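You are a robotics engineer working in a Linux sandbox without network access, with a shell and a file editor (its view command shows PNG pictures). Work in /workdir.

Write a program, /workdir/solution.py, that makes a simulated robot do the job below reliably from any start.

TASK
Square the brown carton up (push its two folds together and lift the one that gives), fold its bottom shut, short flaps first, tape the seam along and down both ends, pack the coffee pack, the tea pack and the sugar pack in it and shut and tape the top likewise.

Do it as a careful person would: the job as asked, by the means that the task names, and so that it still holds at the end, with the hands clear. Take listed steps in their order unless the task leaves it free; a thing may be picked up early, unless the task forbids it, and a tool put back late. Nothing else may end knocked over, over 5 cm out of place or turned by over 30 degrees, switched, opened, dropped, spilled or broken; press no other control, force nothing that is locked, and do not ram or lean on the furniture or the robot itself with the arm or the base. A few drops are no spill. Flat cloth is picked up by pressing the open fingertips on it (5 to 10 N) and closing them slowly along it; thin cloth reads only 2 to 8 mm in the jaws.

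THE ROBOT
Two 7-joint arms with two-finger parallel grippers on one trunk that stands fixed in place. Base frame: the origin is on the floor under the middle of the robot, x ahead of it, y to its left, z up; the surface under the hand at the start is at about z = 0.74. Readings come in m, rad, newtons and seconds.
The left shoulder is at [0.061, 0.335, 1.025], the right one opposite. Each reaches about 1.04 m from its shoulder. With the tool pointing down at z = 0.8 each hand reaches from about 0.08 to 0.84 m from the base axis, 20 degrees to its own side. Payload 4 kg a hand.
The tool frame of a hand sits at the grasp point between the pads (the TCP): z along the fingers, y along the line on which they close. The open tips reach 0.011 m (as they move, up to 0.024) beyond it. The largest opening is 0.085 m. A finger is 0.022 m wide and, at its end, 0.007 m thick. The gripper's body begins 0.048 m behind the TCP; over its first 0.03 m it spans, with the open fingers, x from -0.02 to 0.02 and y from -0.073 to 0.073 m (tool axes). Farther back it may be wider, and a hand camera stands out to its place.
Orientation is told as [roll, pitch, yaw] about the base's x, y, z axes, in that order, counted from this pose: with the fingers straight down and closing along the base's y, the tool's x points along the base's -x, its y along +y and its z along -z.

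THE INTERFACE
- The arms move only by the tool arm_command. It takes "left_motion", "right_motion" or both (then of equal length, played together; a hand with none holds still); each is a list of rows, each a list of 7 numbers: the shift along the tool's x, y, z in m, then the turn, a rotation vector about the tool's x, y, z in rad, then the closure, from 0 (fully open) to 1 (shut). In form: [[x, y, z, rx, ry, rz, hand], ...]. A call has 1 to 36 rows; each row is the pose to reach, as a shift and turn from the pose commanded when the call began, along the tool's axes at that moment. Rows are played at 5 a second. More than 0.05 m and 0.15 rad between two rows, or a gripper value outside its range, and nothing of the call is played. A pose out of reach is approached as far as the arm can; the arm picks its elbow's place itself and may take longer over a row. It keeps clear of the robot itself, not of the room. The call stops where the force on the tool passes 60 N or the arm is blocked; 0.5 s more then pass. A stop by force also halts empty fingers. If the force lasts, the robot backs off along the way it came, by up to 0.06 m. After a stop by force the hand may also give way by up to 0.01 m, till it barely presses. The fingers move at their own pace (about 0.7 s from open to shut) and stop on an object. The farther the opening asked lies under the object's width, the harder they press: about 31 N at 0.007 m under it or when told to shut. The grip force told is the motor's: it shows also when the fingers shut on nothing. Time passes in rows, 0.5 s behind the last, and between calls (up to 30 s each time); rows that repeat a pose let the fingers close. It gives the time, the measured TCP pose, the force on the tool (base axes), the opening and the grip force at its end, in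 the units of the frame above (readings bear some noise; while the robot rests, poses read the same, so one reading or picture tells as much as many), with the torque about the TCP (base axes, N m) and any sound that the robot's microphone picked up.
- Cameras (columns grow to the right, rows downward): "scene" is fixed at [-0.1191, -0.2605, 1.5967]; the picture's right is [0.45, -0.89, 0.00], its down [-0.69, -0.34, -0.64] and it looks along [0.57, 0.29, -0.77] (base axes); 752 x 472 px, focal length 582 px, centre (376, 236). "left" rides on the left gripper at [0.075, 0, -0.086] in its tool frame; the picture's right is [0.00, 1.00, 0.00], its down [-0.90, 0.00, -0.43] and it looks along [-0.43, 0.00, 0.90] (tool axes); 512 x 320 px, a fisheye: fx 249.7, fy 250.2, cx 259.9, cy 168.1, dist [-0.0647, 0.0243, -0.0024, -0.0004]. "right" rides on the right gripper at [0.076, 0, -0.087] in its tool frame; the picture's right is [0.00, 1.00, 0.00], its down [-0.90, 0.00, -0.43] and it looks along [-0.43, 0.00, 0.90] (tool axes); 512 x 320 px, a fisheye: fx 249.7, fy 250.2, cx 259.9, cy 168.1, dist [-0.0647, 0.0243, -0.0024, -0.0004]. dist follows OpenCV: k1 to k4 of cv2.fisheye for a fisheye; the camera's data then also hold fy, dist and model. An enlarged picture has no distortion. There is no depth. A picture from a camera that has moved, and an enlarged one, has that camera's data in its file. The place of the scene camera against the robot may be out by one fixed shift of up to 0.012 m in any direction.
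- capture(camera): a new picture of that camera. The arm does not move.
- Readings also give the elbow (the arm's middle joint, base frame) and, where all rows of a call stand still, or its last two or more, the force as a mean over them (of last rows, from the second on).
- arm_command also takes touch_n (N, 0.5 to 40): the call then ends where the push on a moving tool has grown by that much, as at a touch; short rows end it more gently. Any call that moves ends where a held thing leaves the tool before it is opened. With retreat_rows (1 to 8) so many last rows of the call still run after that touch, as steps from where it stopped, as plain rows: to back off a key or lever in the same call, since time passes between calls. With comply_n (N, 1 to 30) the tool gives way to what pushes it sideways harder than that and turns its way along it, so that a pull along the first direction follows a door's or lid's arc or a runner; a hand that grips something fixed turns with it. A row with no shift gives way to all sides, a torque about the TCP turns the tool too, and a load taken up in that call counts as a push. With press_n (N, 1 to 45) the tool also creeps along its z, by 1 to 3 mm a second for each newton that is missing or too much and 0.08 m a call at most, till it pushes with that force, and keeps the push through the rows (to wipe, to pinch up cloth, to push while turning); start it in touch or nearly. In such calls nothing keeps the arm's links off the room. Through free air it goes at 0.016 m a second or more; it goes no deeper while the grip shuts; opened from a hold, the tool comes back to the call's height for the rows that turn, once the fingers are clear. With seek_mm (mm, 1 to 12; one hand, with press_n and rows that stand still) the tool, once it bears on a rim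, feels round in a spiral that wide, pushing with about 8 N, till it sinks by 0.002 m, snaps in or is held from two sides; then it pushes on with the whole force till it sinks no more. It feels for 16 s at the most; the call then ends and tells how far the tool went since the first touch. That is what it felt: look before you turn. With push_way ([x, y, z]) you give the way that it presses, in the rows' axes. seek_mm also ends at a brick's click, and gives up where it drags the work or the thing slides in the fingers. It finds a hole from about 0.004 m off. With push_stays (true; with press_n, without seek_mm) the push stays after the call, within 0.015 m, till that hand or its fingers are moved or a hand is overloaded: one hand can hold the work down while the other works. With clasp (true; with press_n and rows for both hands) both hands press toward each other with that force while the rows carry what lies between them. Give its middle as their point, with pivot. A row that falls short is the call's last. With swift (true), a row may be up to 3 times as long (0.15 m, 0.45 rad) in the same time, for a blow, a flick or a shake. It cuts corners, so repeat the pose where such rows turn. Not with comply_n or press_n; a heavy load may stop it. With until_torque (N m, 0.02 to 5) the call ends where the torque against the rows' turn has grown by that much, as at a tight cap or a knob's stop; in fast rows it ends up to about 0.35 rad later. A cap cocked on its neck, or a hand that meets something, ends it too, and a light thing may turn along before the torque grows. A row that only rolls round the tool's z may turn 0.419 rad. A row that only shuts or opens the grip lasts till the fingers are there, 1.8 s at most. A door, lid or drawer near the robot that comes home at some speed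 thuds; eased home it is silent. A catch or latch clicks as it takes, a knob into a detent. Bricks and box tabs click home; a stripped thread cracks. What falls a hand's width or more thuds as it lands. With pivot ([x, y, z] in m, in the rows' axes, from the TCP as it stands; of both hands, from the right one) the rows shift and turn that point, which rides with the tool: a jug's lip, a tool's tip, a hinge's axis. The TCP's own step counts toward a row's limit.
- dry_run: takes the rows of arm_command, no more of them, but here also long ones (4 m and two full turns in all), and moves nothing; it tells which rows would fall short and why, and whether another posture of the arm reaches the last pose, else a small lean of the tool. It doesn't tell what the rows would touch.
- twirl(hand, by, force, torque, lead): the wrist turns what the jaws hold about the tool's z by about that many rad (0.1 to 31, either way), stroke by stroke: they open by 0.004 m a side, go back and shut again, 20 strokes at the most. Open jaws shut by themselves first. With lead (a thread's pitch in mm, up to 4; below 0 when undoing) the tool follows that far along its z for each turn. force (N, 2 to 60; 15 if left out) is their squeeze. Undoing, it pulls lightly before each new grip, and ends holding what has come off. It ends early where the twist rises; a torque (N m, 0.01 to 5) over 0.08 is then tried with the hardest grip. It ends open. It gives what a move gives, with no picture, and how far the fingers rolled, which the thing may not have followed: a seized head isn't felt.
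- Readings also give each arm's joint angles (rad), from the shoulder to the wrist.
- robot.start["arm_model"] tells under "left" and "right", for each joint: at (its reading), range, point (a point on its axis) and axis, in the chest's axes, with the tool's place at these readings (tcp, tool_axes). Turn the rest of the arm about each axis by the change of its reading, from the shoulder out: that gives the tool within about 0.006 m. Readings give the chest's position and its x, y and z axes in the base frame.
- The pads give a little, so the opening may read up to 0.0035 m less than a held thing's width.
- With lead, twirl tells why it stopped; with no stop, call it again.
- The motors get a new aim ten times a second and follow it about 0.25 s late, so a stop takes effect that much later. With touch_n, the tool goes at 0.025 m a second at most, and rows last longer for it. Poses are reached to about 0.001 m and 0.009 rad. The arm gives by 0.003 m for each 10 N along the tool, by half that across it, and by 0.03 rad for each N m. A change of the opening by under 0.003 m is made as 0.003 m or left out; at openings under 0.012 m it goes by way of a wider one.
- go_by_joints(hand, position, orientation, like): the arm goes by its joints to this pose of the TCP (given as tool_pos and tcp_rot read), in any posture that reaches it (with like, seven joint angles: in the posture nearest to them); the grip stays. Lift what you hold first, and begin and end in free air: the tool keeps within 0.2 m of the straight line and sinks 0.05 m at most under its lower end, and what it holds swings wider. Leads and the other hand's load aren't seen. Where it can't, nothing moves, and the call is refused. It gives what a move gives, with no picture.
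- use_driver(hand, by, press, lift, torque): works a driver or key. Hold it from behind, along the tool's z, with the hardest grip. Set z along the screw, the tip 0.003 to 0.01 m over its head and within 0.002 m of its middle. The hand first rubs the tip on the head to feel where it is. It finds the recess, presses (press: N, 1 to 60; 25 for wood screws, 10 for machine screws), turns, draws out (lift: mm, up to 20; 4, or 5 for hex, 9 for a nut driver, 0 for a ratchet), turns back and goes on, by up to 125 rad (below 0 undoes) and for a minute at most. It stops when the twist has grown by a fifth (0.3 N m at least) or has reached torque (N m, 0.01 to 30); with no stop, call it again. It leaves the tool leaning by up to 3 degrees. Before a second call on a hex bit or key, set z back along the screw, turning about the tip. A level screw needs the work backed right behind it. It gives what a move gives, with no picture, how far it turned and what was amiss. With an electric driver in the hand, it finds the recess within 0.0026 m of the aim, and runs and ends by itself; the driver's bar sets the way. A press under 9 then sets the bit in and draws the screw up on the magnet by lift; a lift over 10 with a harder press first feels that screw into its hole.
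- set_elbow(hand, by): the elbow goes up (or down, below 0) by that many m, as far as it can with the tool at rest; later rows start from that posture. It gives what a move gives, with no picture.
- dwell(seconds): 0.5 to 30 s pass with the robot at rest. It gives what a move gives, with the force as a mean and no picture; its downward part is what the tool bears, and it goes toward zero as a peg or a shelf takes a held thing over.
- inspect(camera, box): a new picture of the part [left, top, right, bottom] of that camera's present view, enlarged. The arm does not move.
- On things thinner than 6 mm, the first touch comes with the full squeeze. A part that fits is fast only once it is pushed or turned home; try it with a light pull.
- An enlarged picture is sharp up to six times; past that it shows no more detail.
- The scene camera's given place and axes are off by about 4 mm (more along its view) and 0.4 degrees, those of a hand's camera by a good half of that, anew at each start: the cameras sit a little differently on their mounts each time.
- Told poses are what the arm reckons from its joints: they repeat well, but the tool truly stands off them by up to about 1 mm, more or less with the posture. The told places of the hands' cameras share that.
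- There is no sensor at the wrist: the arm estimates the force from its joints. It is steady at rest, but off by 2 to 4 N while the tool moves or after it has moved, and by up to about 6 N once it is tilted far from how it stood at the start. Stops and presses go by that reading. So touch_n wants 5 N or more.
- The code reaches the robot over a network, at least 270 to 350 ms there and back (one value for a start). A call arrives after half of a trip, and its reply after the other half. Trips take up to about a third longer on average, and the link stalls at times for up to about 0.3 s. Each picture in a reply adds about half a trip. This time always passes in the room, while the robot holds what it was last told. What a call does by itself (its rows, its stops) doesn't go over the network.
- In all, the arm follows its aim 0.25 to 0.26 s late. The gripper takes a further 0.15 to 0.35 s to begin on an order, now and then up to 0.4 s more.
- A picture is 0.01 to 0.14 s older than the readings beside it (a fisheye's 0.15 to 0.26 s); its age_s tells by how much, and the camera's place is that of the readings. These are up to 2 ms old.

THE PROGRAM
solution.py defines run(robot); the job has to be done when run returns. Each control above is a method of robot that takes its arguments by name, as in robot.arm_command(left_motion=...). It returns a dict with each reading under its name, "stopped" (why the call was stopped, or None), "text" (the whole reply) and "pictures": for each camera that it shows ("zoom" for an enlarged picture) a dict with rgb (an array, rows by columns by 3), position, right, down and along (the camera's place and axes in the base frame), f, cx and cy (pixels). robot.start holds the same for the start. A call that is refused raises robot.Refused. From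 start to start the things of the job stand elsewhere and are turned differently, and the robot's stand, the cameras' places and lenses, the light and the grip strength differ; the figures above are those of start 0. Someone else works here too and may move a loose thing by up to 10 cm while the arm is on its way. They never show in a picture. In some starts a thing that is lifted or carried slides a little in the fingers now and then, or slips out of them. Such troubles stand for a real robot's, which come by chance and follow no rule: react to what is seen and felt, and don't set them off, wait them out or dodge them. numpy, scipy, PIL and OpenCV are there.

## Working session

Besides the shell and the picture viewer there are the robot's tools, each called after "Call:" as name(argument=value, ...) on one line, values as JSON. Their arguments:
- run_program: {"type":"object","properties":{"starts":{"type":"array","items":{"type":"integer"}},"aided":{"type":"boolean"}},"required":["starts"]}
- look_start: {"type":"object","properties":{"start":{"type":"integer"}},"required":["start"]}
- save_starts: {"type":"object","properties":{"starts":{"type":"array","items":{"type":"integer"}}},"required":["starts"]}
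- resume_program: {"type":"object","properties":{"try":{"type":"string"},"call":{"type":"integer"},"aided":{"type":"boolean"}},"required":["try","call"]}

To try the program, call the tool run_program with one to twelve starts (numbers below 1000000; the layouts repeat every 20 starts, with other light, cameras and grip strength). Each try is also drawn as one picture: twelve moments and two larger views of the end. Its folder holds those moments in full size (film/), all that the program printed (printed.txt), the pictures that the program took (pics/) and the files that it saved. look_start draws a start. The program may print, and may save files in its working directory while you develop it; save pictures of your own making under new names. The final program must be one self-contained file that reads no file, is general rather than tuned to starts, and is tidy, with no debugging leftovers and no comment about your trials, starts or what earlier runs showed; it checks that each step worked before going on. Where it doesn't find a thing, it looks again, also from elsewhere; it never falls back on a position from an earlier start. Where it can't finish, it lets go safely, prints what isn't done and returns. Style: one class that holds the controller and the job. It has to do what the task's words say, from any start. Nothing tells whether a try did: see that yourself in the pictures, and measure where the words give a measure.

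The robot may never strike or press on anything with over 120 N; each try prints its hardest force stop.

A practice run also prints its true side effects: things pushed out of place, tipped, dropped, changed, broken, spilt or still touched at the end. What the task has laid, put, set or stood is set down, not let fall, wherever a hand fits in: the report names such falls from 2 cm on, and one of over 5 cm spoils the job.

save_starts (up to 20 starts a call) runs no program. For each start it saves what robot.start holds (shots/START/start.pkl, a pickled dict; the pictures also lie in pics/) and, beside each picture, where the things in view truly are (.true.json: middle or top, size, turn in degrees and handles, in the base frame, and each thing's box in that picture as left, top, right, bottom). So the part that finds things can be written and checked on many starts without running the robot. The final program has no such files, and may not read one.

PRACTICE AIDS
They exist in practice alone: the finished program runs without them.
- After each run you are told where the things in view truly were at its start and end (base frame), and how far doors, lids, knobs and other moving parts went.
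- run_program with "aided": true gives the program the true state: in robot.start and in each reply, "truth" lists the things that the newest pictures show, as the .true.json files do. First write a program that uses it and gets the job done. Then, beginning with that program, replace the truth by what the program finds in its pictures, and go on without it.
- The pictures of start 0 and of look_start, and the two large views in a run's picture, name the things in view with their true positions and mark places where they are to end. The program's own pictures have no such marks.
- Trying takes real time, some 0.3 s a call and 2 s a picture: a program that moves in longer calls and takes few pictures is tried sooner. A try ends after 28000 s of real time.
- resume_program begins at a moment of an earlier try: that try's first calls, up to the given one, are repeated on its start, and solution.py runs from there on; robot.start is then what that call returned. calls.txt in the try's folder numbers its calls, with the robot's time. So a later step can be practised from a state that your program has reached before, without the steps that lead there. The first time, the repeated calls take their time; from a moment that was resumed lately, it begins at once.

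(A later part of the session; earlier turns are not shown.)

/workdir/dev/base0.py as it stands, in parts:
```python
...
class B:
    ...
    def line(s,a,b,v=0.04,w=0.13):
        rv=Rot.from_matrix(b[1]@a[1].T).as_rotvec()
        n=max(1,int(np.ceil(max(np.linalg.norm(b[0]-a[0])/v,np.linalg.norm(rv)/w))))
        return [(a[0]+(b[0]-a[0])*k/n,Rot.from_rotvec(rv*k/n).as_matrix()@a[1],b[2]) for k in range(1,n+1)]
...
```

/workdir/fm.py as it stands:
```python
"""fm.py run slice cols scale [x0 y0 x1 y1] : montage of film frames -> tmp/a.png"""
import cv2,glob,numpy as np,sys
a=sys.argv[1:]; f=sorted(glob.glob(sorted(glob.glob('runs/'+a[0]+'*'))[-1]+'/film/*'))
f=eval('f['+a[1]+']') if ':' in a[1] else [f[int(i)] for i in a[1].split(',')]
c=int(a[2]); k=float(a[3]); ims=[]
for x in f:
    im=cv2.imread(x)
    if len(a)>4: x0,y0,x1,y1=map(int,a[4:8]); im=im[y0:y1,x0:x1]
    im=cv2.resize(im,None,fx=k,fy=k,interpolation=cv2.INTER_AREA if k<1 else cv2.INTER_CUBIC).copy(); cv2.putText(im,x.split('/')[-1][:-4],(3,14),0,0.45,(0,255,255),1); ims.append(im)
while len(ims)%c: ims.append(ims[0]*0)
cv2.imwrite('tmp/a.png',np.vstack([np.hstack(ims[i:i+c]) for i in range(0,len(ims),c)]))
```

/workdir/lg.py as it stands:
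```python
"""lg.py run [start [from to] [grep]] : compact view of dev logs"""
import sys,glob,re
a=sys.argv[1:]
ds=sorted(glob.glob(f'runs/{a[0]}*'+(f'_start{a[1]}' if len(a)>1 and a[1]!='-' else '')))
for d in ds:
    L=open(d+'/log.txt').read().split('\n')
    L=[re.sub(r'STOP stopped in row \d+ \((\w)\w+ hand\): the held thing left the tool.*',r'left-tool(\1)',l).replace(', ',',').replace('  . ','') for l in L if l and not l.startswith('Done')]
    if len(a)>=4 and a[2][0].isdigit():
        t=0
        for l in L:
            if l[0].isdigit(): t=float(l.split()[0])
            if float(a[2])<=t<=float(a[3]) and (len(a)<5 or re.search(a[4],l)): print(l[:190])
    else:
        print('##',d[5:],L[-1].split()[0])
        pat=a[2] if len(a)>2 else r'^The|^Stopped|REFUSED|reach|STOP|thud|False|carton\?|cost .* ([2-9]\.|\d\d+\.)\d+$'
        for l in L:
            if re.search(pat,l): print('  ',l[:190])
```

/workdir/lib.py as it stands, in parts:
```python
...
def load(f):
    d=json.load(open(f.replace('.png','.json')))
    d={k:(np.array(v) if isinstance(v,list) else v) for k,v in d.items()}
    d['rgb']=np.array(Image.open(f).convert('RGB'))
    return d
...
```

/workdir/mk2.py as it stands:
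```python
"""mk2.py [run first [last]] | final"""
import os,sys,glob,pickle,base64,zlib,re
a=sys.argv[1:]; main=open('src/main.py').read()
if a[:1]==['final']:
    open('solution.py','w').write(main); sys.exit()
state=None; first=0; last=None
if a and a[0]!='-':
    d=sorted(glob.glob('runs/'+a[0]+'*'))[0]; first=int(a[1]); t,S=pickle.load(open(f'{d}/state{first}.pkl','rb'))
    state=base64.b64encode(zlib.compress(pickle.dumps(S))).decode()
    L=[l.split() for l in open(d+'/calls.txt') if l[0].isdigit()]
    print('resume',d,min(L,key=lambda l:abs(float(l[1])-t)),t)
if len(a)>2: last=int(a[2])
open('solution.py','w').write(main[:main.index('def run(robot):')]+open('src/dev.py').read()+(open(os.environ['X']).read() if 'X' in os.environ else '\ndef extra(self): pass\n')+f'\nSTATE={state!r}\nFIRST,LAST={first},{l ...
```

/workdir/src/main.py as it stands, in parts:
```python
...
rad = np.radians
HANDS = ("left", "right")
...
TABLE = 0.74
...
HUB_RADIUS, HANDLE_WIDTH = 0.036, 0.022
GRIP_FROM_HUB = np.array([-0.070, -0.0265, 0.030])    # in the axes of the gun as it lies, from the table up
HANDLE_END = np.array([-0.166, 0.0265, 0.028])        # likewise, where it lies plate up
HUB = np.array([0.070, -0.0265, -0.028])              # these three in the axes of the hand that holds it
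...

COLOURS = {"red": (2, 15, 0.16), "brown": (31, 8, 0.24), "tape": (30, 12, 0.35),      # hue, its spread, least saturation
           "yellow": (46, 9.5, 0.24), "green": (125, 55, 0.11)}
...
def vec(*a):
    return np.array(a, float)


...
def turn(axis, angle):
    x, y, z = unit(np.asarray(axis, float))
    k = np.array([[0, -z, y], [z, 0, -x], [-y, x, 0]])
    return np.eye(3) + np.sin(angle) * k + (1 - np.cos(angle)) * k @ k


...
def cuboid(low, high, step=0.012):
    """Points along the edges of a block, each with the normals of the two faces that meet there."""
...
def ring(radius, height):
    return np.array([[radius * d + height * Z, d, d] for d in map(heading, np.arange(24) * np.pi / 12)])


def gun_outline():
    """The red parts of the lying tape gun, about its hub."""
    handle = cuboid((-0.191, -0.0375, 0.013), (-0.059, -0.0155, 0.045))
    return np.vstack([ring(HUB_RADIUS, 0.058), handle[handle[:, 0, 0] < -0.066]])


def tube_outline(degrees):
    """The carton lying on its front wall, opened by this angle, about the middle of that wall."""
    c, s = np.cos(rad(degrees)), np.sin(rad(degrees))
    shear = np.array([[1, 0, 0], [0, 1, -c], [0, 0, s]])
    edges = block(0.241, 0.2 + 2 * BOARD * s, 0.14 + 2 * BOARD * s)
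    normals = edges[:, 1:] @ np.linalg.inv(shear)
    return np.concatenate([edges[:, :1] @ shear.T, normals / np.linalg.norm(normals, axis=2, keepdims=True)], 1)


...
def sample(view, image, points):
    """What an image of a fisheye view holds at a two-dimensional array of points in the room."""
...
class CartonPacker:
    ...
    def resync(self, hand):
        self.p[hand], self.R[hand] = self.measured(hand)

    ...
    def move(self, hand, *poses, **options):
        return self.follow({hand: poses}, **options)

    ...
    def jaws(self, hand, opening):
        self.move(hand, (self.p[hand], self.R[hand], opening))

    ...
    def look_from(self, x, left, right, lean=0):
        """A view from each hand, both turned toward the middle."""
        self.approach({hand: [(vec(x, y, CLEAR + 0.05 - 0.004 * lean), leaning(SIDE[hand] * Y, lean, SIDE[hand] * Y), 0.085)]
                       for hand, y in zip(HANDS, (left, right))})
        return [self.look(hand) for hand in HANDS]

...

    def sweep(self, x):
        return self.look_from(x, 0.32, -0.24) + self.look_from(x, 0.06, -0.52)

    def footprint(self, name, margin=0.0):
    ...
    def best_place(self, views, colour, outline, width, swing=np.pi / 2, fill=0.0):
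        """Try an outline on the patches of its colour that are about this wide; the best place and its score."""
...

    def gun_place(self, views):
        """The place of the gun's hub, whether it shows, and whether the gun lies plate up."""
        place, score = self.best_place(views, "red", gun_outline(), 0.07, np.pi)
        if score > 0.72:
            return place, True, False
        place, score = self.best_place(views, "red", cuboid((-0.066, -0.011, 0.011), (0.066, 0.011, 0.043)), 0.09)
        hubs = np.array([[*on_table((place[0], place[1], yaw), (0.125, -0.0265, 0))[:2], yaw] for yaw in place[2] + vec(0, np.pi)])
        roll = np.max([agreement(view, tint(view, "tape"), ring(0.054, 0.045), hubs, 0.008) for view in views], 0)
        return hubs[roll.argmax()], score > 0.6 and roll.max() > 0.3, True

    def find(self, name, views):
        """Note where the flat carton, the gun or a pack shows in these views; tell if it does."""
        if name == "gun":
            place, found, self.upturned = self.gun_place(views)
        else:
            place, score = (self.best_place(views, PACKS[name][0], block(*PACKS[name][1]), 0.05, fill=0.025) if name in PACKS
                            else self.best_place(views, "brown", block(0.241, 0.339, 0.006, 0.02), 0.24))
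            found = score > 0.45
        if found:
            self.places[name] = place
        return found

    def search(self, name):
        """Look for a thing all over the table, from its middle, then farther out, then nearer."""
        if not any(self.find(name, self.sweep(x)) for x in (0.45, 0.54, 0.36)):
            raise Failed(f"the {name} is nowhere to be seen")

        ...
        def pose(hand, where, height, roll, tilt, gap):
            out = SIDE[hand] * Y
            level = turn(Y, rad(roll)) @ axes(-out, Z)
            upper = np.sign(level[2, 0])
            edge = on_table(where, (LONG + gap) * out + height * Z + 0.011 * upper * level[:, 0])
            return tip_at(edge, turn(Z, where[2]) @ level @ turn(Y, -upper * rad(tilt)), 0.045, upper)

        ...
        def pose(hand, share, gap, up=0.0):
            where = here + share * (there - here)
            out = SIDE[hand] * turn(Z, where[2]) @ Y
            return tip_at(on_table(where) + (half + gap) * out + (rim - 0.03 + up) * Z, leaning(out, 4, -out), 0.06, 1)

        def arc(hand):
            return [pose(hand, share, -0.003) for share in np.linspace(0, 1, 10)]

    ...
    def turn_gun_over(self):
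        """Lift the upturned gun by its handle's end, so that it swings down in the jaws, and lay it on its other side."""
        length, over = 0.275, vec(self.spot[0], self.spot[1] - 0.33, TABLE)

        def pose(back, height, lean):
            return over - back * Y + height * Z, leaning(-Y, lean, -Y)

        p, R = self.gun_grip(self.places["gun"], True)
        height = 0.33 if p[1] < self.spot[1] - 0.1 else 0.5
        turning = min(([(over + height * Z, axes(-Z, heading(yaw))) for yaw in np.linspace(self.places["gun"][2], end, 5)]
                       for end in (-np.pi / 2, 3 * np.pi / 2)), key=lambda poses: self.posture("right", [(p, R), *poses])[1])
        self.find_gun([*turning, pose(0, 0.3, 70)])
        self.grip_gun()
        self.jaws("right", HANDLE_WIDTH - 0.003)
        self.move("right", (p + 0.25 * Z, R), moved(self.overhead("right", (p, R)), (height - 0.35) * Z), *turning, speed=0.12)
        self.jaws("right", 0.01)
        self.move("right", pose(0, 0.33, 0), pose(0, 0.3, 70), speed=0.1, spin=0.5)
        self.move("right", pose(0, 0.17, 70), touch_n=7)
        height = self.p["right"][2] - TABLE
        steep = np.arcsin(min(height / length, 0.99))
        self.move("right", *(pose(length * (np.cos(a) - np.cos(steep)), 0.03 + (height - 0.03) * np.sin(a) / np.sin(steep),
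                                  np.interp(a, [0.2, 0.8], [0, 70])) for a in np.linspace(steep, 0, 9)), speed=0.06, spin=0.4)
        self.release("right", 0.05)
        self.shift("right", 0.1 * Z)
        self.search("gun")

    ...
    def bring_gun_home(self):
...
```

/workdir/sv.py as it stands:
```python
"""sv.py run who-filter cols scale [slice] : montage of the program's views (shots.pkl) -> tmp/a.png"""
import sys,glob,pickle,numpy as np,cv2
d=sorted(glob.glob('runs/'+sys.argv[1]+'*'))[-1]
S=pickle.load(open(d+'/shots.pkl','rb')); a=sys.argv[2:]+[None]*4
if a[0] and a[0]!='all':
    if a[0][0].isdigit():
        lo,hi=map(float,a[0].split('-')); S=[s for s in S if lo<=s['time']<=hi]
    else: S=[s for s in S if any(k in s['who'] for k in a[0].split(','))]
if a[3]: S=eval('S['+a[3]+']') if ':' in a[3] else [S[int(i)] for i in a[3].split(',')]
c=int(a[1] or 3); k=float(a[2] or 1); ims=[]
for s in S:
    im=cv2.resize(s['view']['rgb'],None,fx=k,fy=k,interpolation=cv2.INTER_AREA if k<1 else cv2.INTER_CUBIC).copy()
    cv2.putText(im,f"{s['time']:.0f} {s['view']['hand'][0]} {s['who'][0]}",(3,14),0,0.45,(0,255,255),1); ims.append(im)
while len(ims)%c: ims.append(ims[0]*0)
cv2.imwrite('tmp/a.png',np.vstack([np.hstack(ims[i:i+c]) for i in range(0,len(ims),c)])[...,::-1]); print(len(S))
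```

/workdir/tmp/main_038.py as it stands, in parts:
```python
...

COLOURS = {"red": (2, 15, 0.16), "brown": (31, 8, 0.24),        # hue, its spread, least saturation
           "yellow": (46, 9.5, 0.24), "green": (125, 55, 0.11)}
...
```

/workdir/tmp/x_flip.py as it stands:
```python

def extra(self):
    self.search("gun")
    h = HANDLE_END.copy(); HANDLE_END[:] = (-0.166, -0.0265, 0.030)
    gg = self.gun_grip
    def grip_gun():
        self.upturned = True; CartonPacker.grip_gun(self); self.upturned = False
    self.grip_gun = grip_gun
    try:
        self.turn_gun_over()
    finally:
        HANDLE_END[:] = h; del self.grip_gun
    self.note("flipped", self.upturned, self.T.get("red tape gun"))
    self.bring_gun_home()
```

View /workdir/tmp/a.png

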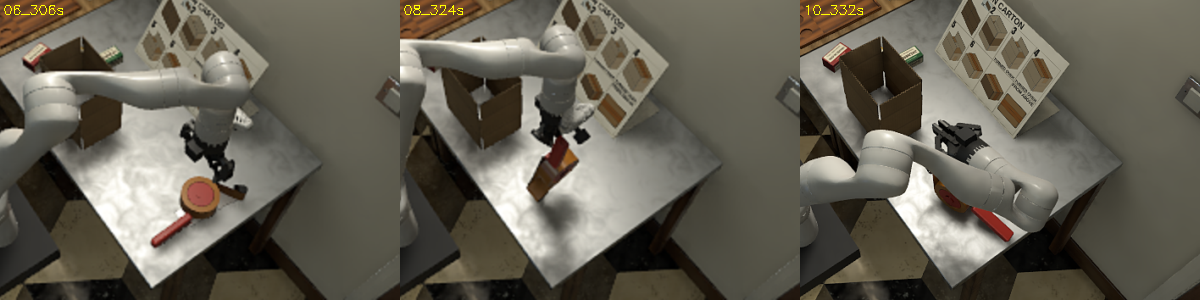

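```bash
cd /workdir && python3 - <<'E'
s=open('src/main.py').read()
s=s.replace("HANDLE_END = np.array([-0.166,","HANDLE_END = np.array([-0.156,")
s=s.replace("length, over = 0.275,","length, over = 0.265,")
s=s.replace("pose(0, 0.3, 70)","pose(0, 0.3, 50)").replace("pose(0, 0.17, 70)","pose(0, 0.17, 50)").replace("[0.2, 0.8], [0, 70])","[0.2, 0.8], [0, 50])")
open('src/main.py','w').write(s)
E
cat > tmp/x_home.py <<'E'

def extra(self):
    for h in HANDS: self.resync(h)
    self.jaws("right", 0.06)
    self.bring_gun_home()
E
X=tmp/x_home.py python3 mk2.py 038_start3 3 3; tail -3 runs/042_start3/calls.txt
```

```text
resume runs/038_start3 ['111', '271.5', 's', 'arm_command'] 271.5
133 326.2 s arm_command
134 330.1 s arm_command
135 331.4 s arm_command
```

Call:
resume_program(try="042_start3", call=135, aided=true)

```text
start 3: the program ran to its end; ended at 393 s after 28 calls; force stops 0; side effects: none; picture: runs/043_start3/film.png
truly, at the start (base frame, m): brown carton middle [0.479, -0.249, 0.742], turned -82.0 degrees; coffee pack middle [0.444, 0.13, 0.76], turned -164.0 degrees; brown carton inside top [0.434, -0.256, 0.813], turned -82.0 degrees; tea pack middle [0.608, -0.086, 0.759], turned 145.0 degrees; sugar pack middle [0.475, -0.058, 0.756], turned 156.0 degrees; brown carton back wall middle [0.499, -0.388, 0.751], turned to 178.0 degrees (shut 90.0, open 0.0); brown carton back bottom flap middle [0.413, -0.4, 0.751], turned to 0.0 degrees (shut 90.0, open 0.0); brown carton back top flap middle [0.584, -0.375, 0.751], turned to 0.0 degrees (shut 90.0, open 0.0); red tape gun middle [0.521, -0.583, 0.769], turned 1.0 degrees; brown carton front bottom flap middle [0.393, -0.261, 0.742], turned to 0.0 degrees (shut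 90.0, open 0.0); brown carton left wall middle [0.474, -0.219, 0.748], turned to 2.0 degrees (shut 90.0, open 0.0); brown carton front top flap middle [0.564, -0.237, 0.742], turned to 0.0 degrees (shut 90.0, open 0.0); brown carton left bottom flap middle [0.393, -0.231, 0.748], turned to 0.0 degrees (shut 90.0, open 0.0); brown carton left top flap middle [0.556, -0.208, 0.748], turned to 0.0 degrees (shut 90.0, open 0.0); carton leaflet middle [0.826, -0.232, 0.873], turned -91.0 degrees; serving board middle [0.53, 0.365, 0.748], turned -90.0 degrees
truly, at the end (base frame, m): brown carton middle [0.378, -0.143, 0.861], turned -89.0 degrees; coffee pack middle [0.444, 0.13, 0.76], turned -164.0 degrees; brown carton inside top [0.449, -0.142, 0.906], turned -89.0 degrees; tea pack middle [0.636, -0.01, 0.759], turned 180.0 degrees; sugar pack middle [0.542, 0.065, 0.756], turned -180.0 degrees; brown carton left bottom flap middle [0.448, -0.042, 0.944], turned to 0.0 degrees (shut 90.0, open 0.0); brown carton front bottom flap middle [0.378, -0.143, 0.948], turned to 0.1 degrees (shut 90.0, open 0.0); brown carton back bottom flap middle [0.521, -0.144, 0.948], turned to 0.0 degrees (shut 90.0, open 0.0); brown carton left wall middle [0.448, -0.042, 0.861], turned to 88.6 degrees (shut 90.0, open 0.0); red tape gun middle [0.524, -0.585, 0.769], turned 2.0 degrees; brown carton back wall middle [0.521, -0.144, 0.861], turned to 91.4 degrees (shut 90.0, open 0.0); brown carton right bottom flap middle [0.451, -0.246, 0.944], turned to -0.0 degrees (shut 90.0, open 0.0); brown carton left top flap middle [0.448, -0.042, 0.779], turned to 0.0 degrees (shut 90.0, open 0.0); brown carton right wall middle [0.451, -0.246, 0.861], turned to 88.6 degrees (shut 90.0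, open 0.0); brown carton front top flap middle [0.378, -0.143, 0.775], turned to 0.1 degrees (shut 90.0, open 0.0); brown carton back top flap middle [0.521, -0.144, 0.775], turned to 0.1 degrees (shut 90.0, open 0.0)
truly, parts that move: brown carton back wall turns from 90 (shut) to 0 (open) degrees: 178 at the start, 91.4 to 178 on the way, 91.4 at the end; brown carton back bottom flap turns from 90 (shut) to 0 (open) degrees: 0 at the start, 0 to 0 on the way, 0 at the end; brown carton back top flap turns from 90 (shut) to 0 (open) degrees: 0 at the start, 0 to 0.1 on the way, 0.1 at the end; brown carton front bottom flap turns from 90 (shut) to 0 (open) degrees: 0 at the start, 0 to 0.1 on the way, 0.1 at the end; brown carton left wall turns from 90 (shut) to 0 (open) degrees: 2 at the start, 2 to 88.6 on the way, 88.6 at the end; brown carton front top flap turns from 90 (shut) to 0 (open) degrees: 0 at the start, 0 to 0.1 on the way, 0.1 at the end; brown carton left bottom flap turns from 90 (shut) to 0 (open) degrees: 0 at the start, 0 to 0 on the way, 0 at the end; brown carton left top flap turns from 90 (shut) to 0 (open) degrees: 0 at the start, 0 to 0 on the way, 0 at the end
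all done
```

```bash
cd /workdir && python3 lg.py 043 3 0 2000; python3 sv.py 043_start3 all 4 0.6 3::1
```

```text
349 find gun True [0.588,-0.371,2.437] [0.26,1.0,0.21] err [1.2,-3.5] 1.6
364 find gun True [0.585,-0.368,2.418] [1.0,0.17] err [-2.0,-1.4] 0.5
367 grip_gun r[0.6546,-0.3951,0.8093] F[-1.1,0.8,1.2] w0.0503
369 grip_gun r[0.6545,-0.3953,0.7692] F[-0.2,0.2,0.8] w0.0503
371 hub [ 70.2 -25.4 -27.5] T [-0.05 -0.17 -0.32] grip 28.1
379 bring_gun_home r[0.4907,-0.6036,0.7914] F[0.2,-0.1,-0.7] w0.0219
379 hub [ 71.8 -27.1 -17.9] T [-0.1   0.41 -0.07] grip 28.0
382 lay_gun_down r[0.4917,-0.6034,0.7714] F[-1.1,1.3,0.7] w0.0219 ! touch
385 lay_gun_down r[0.4931,-0.6026,0.9398] F[-0.1,0.2,0.1] w0.0496
390 find gun True [0.564,-0.572,0.031] [1.0,0.21] err [3.5,1.6] -0.3
5
```

View /workdir/tmp/a.png

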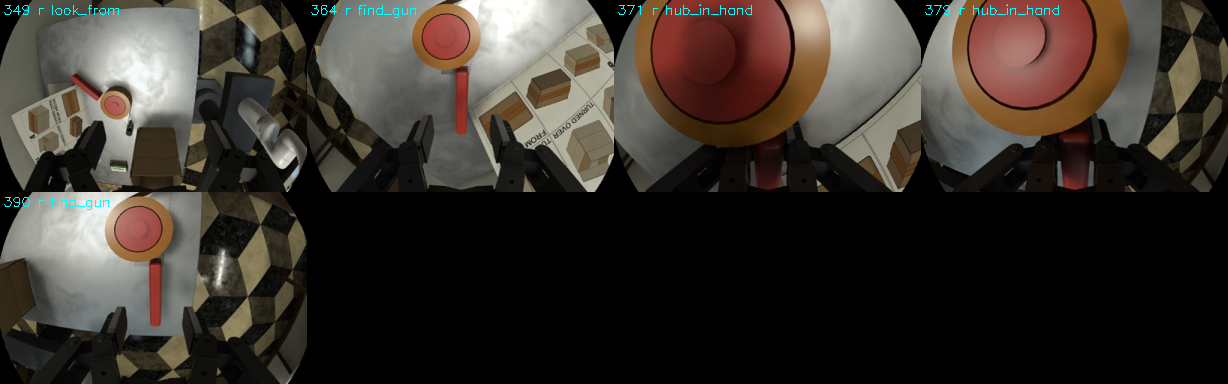

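```bash
cd /workdir && sed -i 's/(-0.166, -0.0265/(-0.156, -0.0265/' tmp/x_flip.py && X=tmp/x_flip.py python3 mk2.py 038_start3 3 3
```

```text
resume runs/038_start3 ['111', '271.5', 's', 'arm_command'] 271.5
```

Call:
resume_program(try="038_start3", call=111, aided=true)

```text
start 3: the program ran to its end; ended at 397 s after 57 calls; force stops 0; side effects: none; picture: runs/044_start3/film.png
truly, at the start (base frame, m): brown carton middle [0.479, -0.249, 0.742], turned -82.0 degrees; coffee pack middle [0.444, 0.13, 0.76], turned -164.0 degrees; brown carton inside top [0.434, -0.256, 0.813], turned -82.0 degrees; tea pack middle [0.608, -0.086, 0.759], turned 145.0 degrees; sugar pack middle [0.475, -0.058, 0.756], turned 156.0 degrees; brown carton back wall middle [0.499, -0.388, 0.751], turned to 178.0 degrees (shut 90.0, open 0.0); brown carton back bottom flap middle [0.413, -0.4, 0.751], turned to 0.0 degrees (shut 90.0, open 0.0); brown carton back top flap middle [0.584, -0.375, 0.751], turned to 0.0 degrees (shut 90.0, open 0.0); red tape gun middle [0.521, -0.583, 0.769], turned 1.0 degrees; brown carton front bottom flap middle [0.393, -0.261, 0.742], turned to 0.0 degrees (shut 90.0, open 0.0); brown carton left wall middle [0.474, -0.219, 0.748], turned to 2.0 degrees (shut 90.0, open 0.0); brown carton front top flap middle [0.564, -0.237, 0.742], turned to 0.0 degrees (shut 90.0, open 0.0); brown carton left bottom flap middle [0.393, -0.231, 0.748], turned to 0.0 degrees (shut 90.0, open 0.0); brown carton left top flap middle [0.556, -0.208, 0.748], turned to 0.0 degrees (shut 90.0, open 0.0); carton leaflet middle [0.826, -0.232, 0.873], turned -91.0 degrees; serving board middle [0.53, 0.365, 0.748], turned -90.0 degrees
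truly, at the end (base frame, m): brown carton middle [0.378, -0.143, 0.861], turned -89.0 degrees; coffee pack middle [0.444, 0.13, 0.76], turned -164.0 degrees; brown carton inside top [0.449, -0.142, 0.906], turned -89.0 degrees; tea pack middle [0.636, -0.01, 0.759], turned 180.0 degrees; sugar pack middle [0.542, 0.065, 0.756], turned -180.0 degrees; brown carton left bottom flap middle [0.448, -0.042, 0.944], turned to 0.0 degrees (shut 90.0, open 0.0); brown carton front bottom flap middle [0.378, -0.143, 0.948], turned to 0.1 degrees (shut 90.0, open 0.0); brown carton left wall middle [0.448, -0.042, 0.861], turned to 88.6 degrees (shut 90.0, open 0.0); brown carton back bottom flap middle [0.521, -0.144, 0.948], turned to 0.0 degrees (shut 90.0, open 0.0); brown carton right bottom flap middle [0.451, -0.246, 0.944], turned to -0.0 degrees (shut 90.0, open 0.0); brown carton back wall middle [0.521, -0.144, 0.861], turned to 91.4 degrees (shut 90.0, open 0.0); brown carton left top flap middle [0.448, -0.042, 0.779], turned to 0.0 degrees (shut 90.0, open 0.0); red tape gun middle [0.47, -0.601, 0.767], turned 91.0 degrees; brown carton right wall middle [0.451, -0.246, 0.861], turned to 88.6 degrees (shut 90.0, open 0.0); brown carton front top flap middle [0.378, -0.143, 0.775], turned to 0.1 degrees (shut 90.0, open 0.0); brown carton back top flap middle [0.521, -0.144, 0.775], turned to 0.1 degrees (shut 90.0, open 0.0)
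truly, parts that move: brown carton back wall turns from 90 (shut) to 0 (open) degrees: 178 at the start, 91.4 to 178 on the way, 91.4 at the end; brown carton back bottom flap turns from 90 (shut) to 0 (open) degrees: 0 at the start, 0 to 0 on the way, 0 at the end; brown carton back top flap turns from 90 (shut) to 0 (open) degrees: 0 at the start, 0 to 0.1 on the way, 0.1 at the end; brown carton front bottom flap turns from 90 (shut) to 0 (open) degrees: 0 at the start, 0 to 0.1 on the way, 0.1 at the end; brown carton left wall turns from 90 (shut) to 0 (open) degrees: 2 at the start, 2 to 88.6 on the way, 88.6 at the end; brown carton front top flap turns from 90 (shut) to 0 (open) degrees: 0 at the start, 0 to 0.1 on the way, 0.1 at the end; brown carton left bottom flap turns from 90 (shut) to 0 (open) degrees: 0 at the start, 0 to 0 on the way, 0 at the end; brown carton left top flap turns from 90 (shut) to 0 (open) degrees: 0 at the start, 0 to 0 on the way, 0 at the end
Stopped, because the gun is nowhere to be seen. Not done: extra
```

```bash
cd /workdir && python3 lg.py 044 3 0 2000; python3 sv.py 044_start3 all 4 0.6 | tail -1; python3 - <<'E'
import pickle
S=pickle.load(open('/workdir/runs/044_start3/shots.pkl','rb')); print([(i,round(s['time']),s['view']['hand'][0]) for i,s in enumerate(S)])
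E
```

```text
298 find gun True [0.559,-0.574,0.038] [0.28,0.99,0.19] err [0.1,0.1] 1.2
307 find gun True [0.562,-0.57,0.03] [1.0,0.18] err [3.2,4.3] 0.7
310 grip_gun r[0.4072,-0.601,0.8102] F[-1.2,0.5,1.4] w0.05
312 grip_gun r[0.4061,-0.6007,0.77] F[-0.3,-0.3,1.6] w0.05
314 hub [ 55.7  -1.2 -28.6] T [ 0.2   0.03 -0.25] grip 27.3
324 turn_gun_over r[0.4503,-0.4729,1.0706] F[-0.9,0.2,-4.6] w0.0219
328 turn_gun_over r[0.4502,-0.473,1.0406] F[2.1,0.4,-2.6] w0.0219
330 turn_gun_over r[0.4499,-0.4732,1.0237] F[1.1,0.3,-1.6] w0.0219 ! touch
338 turn_gun_over r[0.4537,-0.7036,0.7893] F[-4.5,3.3,31.7] w0.0219
342 turn_gun_over r[0.4501,-0.7011,0.8707] F[0.6,0.0,0.9] w0.0496
360 find gun(up) False [0.562,-0.57,0.03] [0.19,0.23,0.18,0.36,0.25,0.28] 
377 find gun(up) False [0.562,-0.57,0.03] [0.17,0.24,0.22,0.51,0.19,0.3] 
396 find gun(up) False [0.562,-0.57,0.03] [0.21,0.21,0.24,0.41,0.15,0.2] 
Stopped,because the gun is nowhere to be seen. Not done: extra
18
[(0, 289, 'l'), (1, 289, 'r'), (2, 298, 'l'), (3, 298, 'r'), (4, 307, 'r'), (5, 314, 'r'), (6, 352, 'l'), (7, 352, 'r'), (8, 360, 'l'), (9, 360, 'r'), (10, 369, 'l'), (11, 369, 'r'), (12, 377, 'l'), (13, 377, 'r'), (14, 387, 'l'), (15, 387, 'r'), (16, 396, 'l'), (17, 396, 'r')]
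```

```bash
cd /workdir && python3 sv.py 044_start3 all 3 0.85 9,13,17
```

```text
3
```

View /workdir/tmp/a.png

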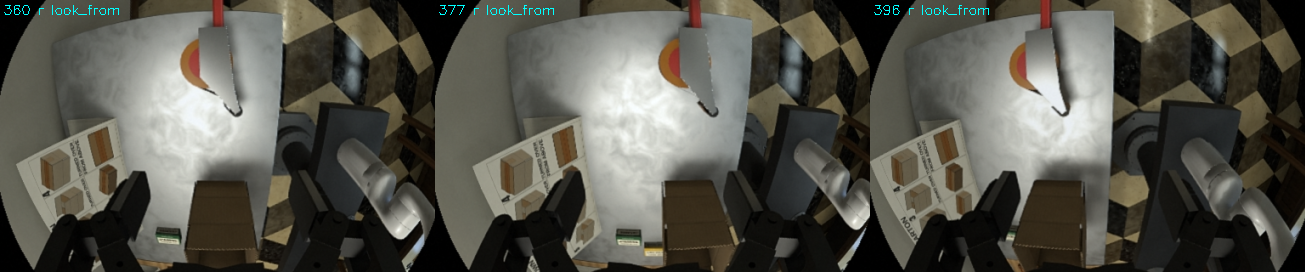

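```bash
cd /workdir && cat > tmp/g1.py <<'E'
import pickle,numpy as np
exec(open('src/main.py').read())
S=pickle.load(open('runs/044_start3/shots.pkl','rb'))
ims=[]
for i,z in ((13,0.05),(17,0.05),(17,0.043)):
    s=S[i]; t=[t for t in s['truth'] if 'gun' in t['name']][0]; print(t)
    yaw=rad(t['yaw']); o=vec(*t['handles'][0]); 
    g=np.dstack([*np.meshgrid(np.arange(-0.08,0.26,0.001),np.arange(0.1,-0.12,-0.001)),np.zeros((220,340))])[..., :3]
    P=vec(o[0],o[1],TABLE+z)+g@turn(Z,yaw).T
    im=cv2.resize(sample(s['view'],s['view']['rgb'],P),None,fx=1.3,fy=1.3).copy()
    for x in np.arange(-0.05,0.26,0.05): cv2.line(im,(int((x+0.08)*1300),0),(int((x+0.08)*1300),10),(0,0,255),1)
    for y in np.arange(-0.1,0.11,0.05): cv2.line(im,(0,int((0.1-y)*1300)),(10,int((0.1-y)*1300)),(0,0,255),1)
    cv2.circle(im,(int((0.131+0.08)*1300),int((0.1+0.0265)*1300)),int(0.036*1300),(0,255,0),1); cv2.circle(im,(int((0.131+0.08)*1300),int((0.1+0.0265)*1300)),int(0.054*1300),(0,255,0),1)
    ims.append(im)
cv2.imwrite('tmp/a.png',np.hstack(ims)[...,::-1])
E
python3 tmp/g1.py
```

```text
{'name': 'red tape gun', 'centre': [0.47, -0.601, 0.767], 'size': [0.307, 0.125, 0.058], 'yaw': 91.0, 'tilt': 174, 'foot_top_z': [0.721, 0.812], 'handles': [[0.455, -0.695, 0.758]]}
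{'name': 'red tape gun', 'centre': [0.47, -0.601, 0.767], 'size': [0.307, 0.125, 0.058], 'yaw': 91.0, 'tilt': 174, 'foot_top_z': [0.721, 0.812], 'handles': [[0.455, -0.695, 0.758]]}
{'name': 'red tape gun', 'centre': [0.47, -0.601, 0.767], 'size': [0.307, 0.125, 0.058], 'yaw': 91.0, 'tilt': 174, 'foot_top_z': [0.721, 0.812], 'handles': [[0.455, -0.695, 0.758]]}
```

View /workdir/tmp/a.png

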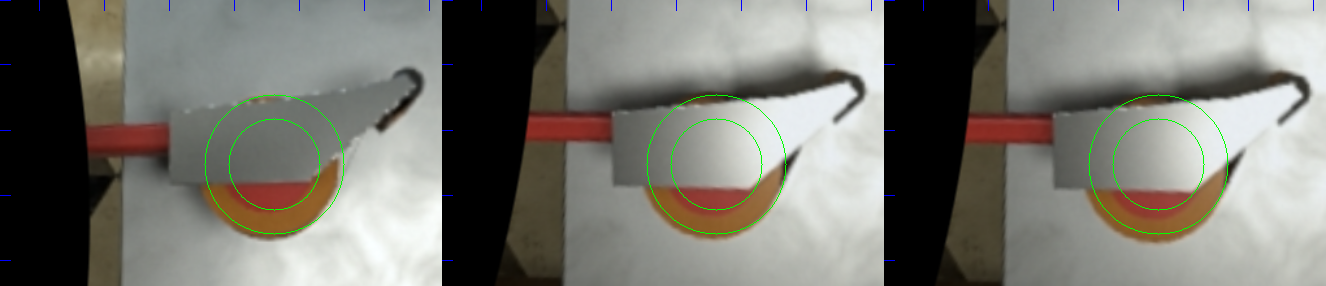

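```bash
cd /workdir && python3 - <<'E'
s=open('src/main.py').read()
a=s.index("def gun_outline():"); b=s.index("def tube_outline")
s=s[:a]+'''def gun_outline(upturned):
    """The red parts of the lying tape gun that show from above, about its hub."""
    if upturned:
        hub = ring(HUB_RADIUS, 0.05)
        return np.vstack([hub[hub[:, 0, 1] < -0.017], cuboid((-0.191, 0.0155, 0.004), (-0.081, 0.0375, 0.034))])
    handle = cuboid((-0.191, -0.0375, 0.013), (-0.059, -0.0155, 0.045))
    return np.vstack([ring(HUB_RADIUS, 0.058), handle[handle[:, 0, 0] < -0.066]])


'''+s[b:]
a=s.index("    def gun_place(self"); b=s.index("    def find(self")
s=s[:a]+s[b:]
s=s.replace("""            place, found, self.upturned = self.gun_place(views)
""","""            for self.upturned in (False, True):
                place, score = self.best_place(views, "red", gun_outline(self.upturned), 0.07, np.pi)
                found = score > 0.7
                if found:
                    break
""")
s=s.replace('''COLOURS = {"red": (2, 15, 0.16), "brown": (31, 8, 0.24), "tape": (30, 12, 0.35),      # hue, its spread, least saturation''','''COLOURS = {"red": (2, 15, 0.16), "brown": (31, 8, 0.24),                # hue, its spread, least saturation''')
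s=s.replace("""    def sweep(self, x):
        return self.look_from(x, 0.32, -0.24) + self.look_from(x, 0.06, -0.52)
""","""    def sweep(self, x, wider=0.0):
        return self.look_from(x, 0.32 + wider, -0.24 - wider) + self.look_from(x, 0.06, -0.52 - wider)
""")
s=s.replace("for x in (0.45, 0.54, 0.36)):","for x, wider in ((0.45, 0.05), (0.54, 0.12), (0.36, 0.12))):").replace("self.find(name, self.sweep(x)) for","self.find(name, self.sweep(x, wider)) for")
s=s.replace("""        length, over = 0.265, vec(self.spot[0], self.spot[1] - 0.33, TABLE)
""","""        length, over = 0.275, vec(self.spot[0], self.spot[1] - 0.26, TABLE)
""")
s=s.replace("turning = min(([(over + height * Z, axes","turning = min(([(over - 0.07 * Y + height * Z, axes")
s=s.replace("""self.move("right", pose(0, 0.33, 0), pose(0, 0.3, 50), speed=0.1, spin=0.5)""","""self.move("right", pose(0.07, 0.33, 0), pose(0, 0.3, 50), speed=0.1, spin=0.5)""")
s=s.replace("""        self.move("right", *(pose(length * (np.cos(a) - np.cos(steep)), 0.03 + (height - 0.03) * np.sin(a) / np.sin(steep),
                                  np.interp(a, [0.2, 0.8], [0, 50])) for a in np.linspace(steep, 0, 9)), speed=0.06, spin=0.4)
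""","""        arc = [pose(length * (np.cos(a) - np.cos(steep)), 0.027 + (height - 0.027) * np.sin(a) / np.sin(steep),
                    np.interp(a, [0.2, 0.8], [0, 50])) for a in np.linspace(steep, 0, 9)]
        self.move("right", *arc[:-1], speed=0.06, spin=0.4)
        self.move("right", arc[-1], touch_n=10)
""")
open('src/main.py','w').write(s)
E
for n in 2 3 11 15; do echo "# $n"; grep -B3 -A3 "^The" runs/038_start$n/log.txt | cut -c1-130 | grep -v " \. \(find_gun\|lay_gun\|grip_gun\)"; done; tail -2 runs/044_start3/calls.txt; X=tmp/x_home.py python3 mk2.py 038_start3 3 3
```

```text
# 2
# 3
47   . take l[0.4742, -0.0575, 0.8157] F[0.5, 0.6, 0.2] w0.0745
49   . take l[0.4736, -0.057, 0.775] F[-0.9, -0.7, 1.0] w0.0745
52   . put l[0.4819, -0.0449, 0.8453] F[0.2, 0.1, 0.1] w0.0423 ! STOP stopped in row 4 (left hand): the held thing left the tool; 
The sugar slipped out of the hand; looking for it.
74 find sugar True [0.474, -0.06, -0.426] [0.99, 0.24, 0.26, 0.17] err [-0.5, -2.8] -1.4
86 find sugar True [0.474, -0.056, -0.408] [1.0, 0.23, 0.31, 0.27] err [-1.2, 0.7] -0.4
88   . take l[0.4742, -0.0564, 0.8148] F[-0.3, 1.6, 1.4] w0.0745
--
1354 hub [ 70.5 -27.3 -27.5] T [-0.21  0.32  0.03] grip 27.5
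1358   . tape r[0.4699, -0.4874, 0.8228] F[0.2, 0.0, 1.5] w0.01 ! STOP stopped in row 12 (right hand): the held thing left the too
The hands look for the tape gun, because the right hand lost what it held.
1381 find gun True [0.544, -0.532, -0.527] [0.2, 0.94] err [1.0, 0.1] 0.8
1390 find gun True [0.547, -0.531, -0.534] [1.0, 0.22] err [3.9, 0.7] 0.4
# 11
550   . tape r[0.4758, -0.0726, 1.1206] F[-4.5, -0.1, -4.9] w0.022
552   . tape r[0.4929, -0.0733, 1.2085] F[-4.5, 3.5, -5.5] w0.022 ! heard: snap
555   . tape r[0.5293, -0.2769, 1.0891] F[-3.6, 1.0, -1.9] w0.0105 ! heard: thud | STOP stopped in row 10 (right hand): the held t
The hands look for the tape gun, because the right hand lost what it held.
576 find gun True [0.629, -0.166, 3.018] [0.18, 0.98, 0.2] err [-1.0, -4.9] 1.9
592 find gun True [0.63, -0.161, 2.993] [1.0, 0.2] err [-0.9, 0.1] 0.5
# 15
657 find gun False [0.499, -0.572, 0.217] [0.28] 
The hands look for the tape gun, because the tape gun is not at its place.
683 find gun True [0.532, -0.565, 0.255] [0.36, 0.9, 0.2] err [-2.4, 0.5] 0.6
694 find gun True [0.532, -0.566, 0.246] [0.94, 0.24] err [-2.2, -0.0] 0.1
167 395.9 s capture
168 396.4 s capture
resume runs/038_start3 ['111', '271.5', 's', 'arm_command'] 271.5
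```

Call:
resume_program(try="044_start3", call=140, aided=true)

```text
start 3: the program ran to its end; ended at 464 s after 55 calls; force stops 0; side effects: none; picture: runs/045_start3/film.png
truly, at the start (base frame, m): brown carton middle [0.479, -0.249, 0.742], turned -82.0 degrees; coffee pack middle [0.444, 0.13, 0.76], turned -164.0 degrees; brown carton inside top [0.434, -0.256, 0.813], turned -82.0 degrees; tea pack middle [0.608, -0.086, 0.759], turned 145.0 degrees; sugar pack middle [0.475, -0.058, 0.756], turned 156.0 degrees; brown carton back wall middle [0.499, -0.388, 0.751], turned to 178.0 degrees (shut 90.0, open 0.0); brown carton back bottom flap middle [0.413, -0.4, 0.751], turned to 0.0 degrees (shut 90.0, open 0.0); brown carton back top flap middle [0.584, -0.375, 0.751], turned to 0.0 degrees (shut 90.0, open 0.0); red tape gun middle [0.521, -0.583, 0.769], turned 1.0 degrees; brown carton front bottom flap middle [0.393, -0.261, 0.742], turned to 0.0 degrees (shut 90.0, open 0.0); brown carton left wall middle [0.474, -0.219, 0.748], turned to 2.0 degrees (shut 90.0, open 0.0); brown carton front top flap middle [0.564, -0.237, 0.742], turned to 0.0 degrees (shut 90.0, open 0.0); brown carton left bottom flap middle [0.393, -0.231, 0.748], turned to 0.0 degrees (shut 90.0, open 0.0); brown carton left top flap middle [0.556, -0.208, 0.748], turned to 0.0 degrees (shut 90.0, open 0.0); carton leaflet middle [0.826, -0.232, 0.873], turned -91.0 degrees; serving board middle [0.53, 0.365, 0.748], turned -90.0 degrees
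truly, at the end (base frame, m): brown carton middle [0.378, -0.137, 0.861], turned -88.0 degrees; coffee pack middle [0.444, 0.13, 0.76], turned -164.0 degrees; brown carton inside top [0.45, -0.134, 0.906], turned -88.0 degrees; tea pack middle [0.636, -0.01, 0.759], turned 180.0 degrees; sugar pack middle [0.542, 0.065, 0.756], turned -180.0 degrees; brown carton left bottom flap middle [0.446, -0.034, 0.944], turned to 0.0 degrees (shut 90.0, open 0.0); brown carton back bottom flap middle [0.522, -0.134, 0.948], turned to 0.0 degrees (shut 90.0, open 0.0); brown carton front bottom flap middle [0.378, -0.137, 0.948], turned to 0.1 degrees (shut 90.0, open 0.0); brown carton left wall middle [0.446, -0.034, 0.861], turned to 88.6 degrees (shut 90.0, open 0.0); red tape gun middle [0.522, -0.585, 0.769], turned 2.0 degrees; brown carton back wall middle [0.522, -0.134, 0.861], turned to 91.4 degrees (shut 90.0, open 0.0); brown carton right bottom flap middle [0.454, -0.237, 0.944], turned to -0.0 degrees (shut 90.0, open 0.0); brown carton left top flap middle [0.446, -0.034, 0.779], turned to 0.0 degrees (shut 90.0, open 0.0); brown carton right wall middle [0.454, -0.237, 0.861], turned to 88.6 degrees (shut 90.0, open 0.0); brown carton back top flap middle [0.522, -0.134, 0.775], turned to 0.1 degrees (shut 90.0, open 0.0); brown carton front top flap middle [0.378, -0.137, 0.775], turned to 0.1 degrees (shut 90.0, open 0.0)
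truly, parts that move: brown carton back wall turns from 90 (shut) to 0 (open) degrees: 178 at the start, 91.4 to 178 on the way, 91.4 at the end; brown carton back bottom flap turns from 90 (shut) to 0 (open) degrees: 0 at the start, 0 to 0 on the way, 0 at the end; brown carton back top flap turns from 90 (shut) to 0 (open) degrees: 0 at the start, 0 to 0.1 on the way, 0.1 at the end; brown carton front bottom flap turns from 90 (shut) to 0 (open) degrees: 0 at the start, 0 to 0.1 on the way, 0.1 at the end; brown carton left wall turns from 90 (shut) to 0 (open) degrees: 2 at the start, 2 to 88.6 on the way, 88.6 at the end; brown carton front top flap turns from 90 (shut) to 0 (open) degrees: 0 at the start, 0 to 0.1 on the way, 0.1 at the end; brown carton left bottom flap turns from 90 (shut) to 0 (open) degrees: 0 at the start, 0 to 0 on the way, 0 at the end; brown carton left top flap turns from 90 (shut) to 0 (open) degrees: 0 at the start, 0 to 0 on the way, 0 at the end
all done
```

```bash
cd /workdir && sed -n '132,142p' runs/044_start3/calls.txt | tr '\n' ';'; echo; python3 lg.py 045 3 0 2000
```

```text
132 325.5 s arm_command;133 328.3 s arm_command;134 330.2 s arm_command;135 337.7 s arm_command;136 340.3 s arm_command;137 341.7 s arm_command;138 343.7 s arm_command;139 346.5 s go_by_joints;140 350.6 s go_by_joints;141 352.2 s arm_command;142 352.6 s capture;
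361 find gun(up) True [0.605,-0.533,-2.178] [0.2,0.18,0.27,0.24,0.18,0.8] err [-38.8,29.2] 0.2
371 find gun(up) True [0.602,-0.533,-2.186] [0.19,0.24,0.48,0.86] err [-41.6,29.4] -0.2
374 grip_gun r[0.714,-0.4214,0.8088] F[-1.0,-0.4,1.1] w0.0503
376 grip_gun r[0.7138,-0.4206,0.7676] F[-0.3,-0.1,0.5] w0.0503
378 hub [ 45.9  -1.4 -18.5] T [ 0.01 -0.35 -0.15] grip 27.8
387 turn_gun_over r[0.4501,-0.4729,1.0699] F[0.3,0.0,-3.2] w0.0219
392 turn_gun_over r[0.4501,-0.4035,1.0402] F[0.6,-0.8,-2.4] w0.0219
394 turn_gun_over r[0.4503,-0.4034,1.0042] F[1.2,-0.1,-3.0] w0.0219 ! touch
401 turn_gun_over r[0.4503,-0.598,0.8071] F[-1.1,1.0,0.7] w0.0219
403 turn_gun_over r[0.451,-0.6026,0.7921] F[-1.5,0.2,2.8] w0.0219 ! touch
406 turn_gun_over r[0.4506,-0.6044,0.8925] F[0.0,-0.1,0.7] w0.0508
424 find gun True [0.426,-0.448,1.58] [0.98,0.17,0.16] err [1.6,-2.8] 0.5
438 find gun True [0.422,-0.441,1.582] [1.0,0.17] err [-2.2,3.6] 0.7
440 grip_gun r[0.4498,-0.5103,0.8098] F[-0.5,0.1,1.1] w0.0503
443 grip_gun r[0.4494,-0.5108,0.77] F[-0.8,-0.7,2.6] w0.0503
444 hub [ 71.1 -26.5 -26.4] T [-0.23  0.32 -0.2 ] grip 27.2
451 bring_gun_home r[0.4903,-0.603,0.79] F[0.5,0.6,-2.6] w0.0219
451 hub [ 70.  -28.1 -24.4] T [-0.04 -0.18 -0.36] grip 27.6
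454 lay_gun_down r[0.4918,-0.6036,0.7709] F[-1.9,-0.1,-1.1] w0.0219 ! touch
457 lay_gun_down r[0.4922,-0.602,0.9398] F[0.4,0.0,0.9] w0.0496
462 find gun True [0.563,-0.572,0.03] [1.0,0.21] err [3.6,1.5] -0.3
```

```bash
cd /workdir && cp src/main.py tmp/main_045.py && python3 mk2.py
```

```text
(no output)
```

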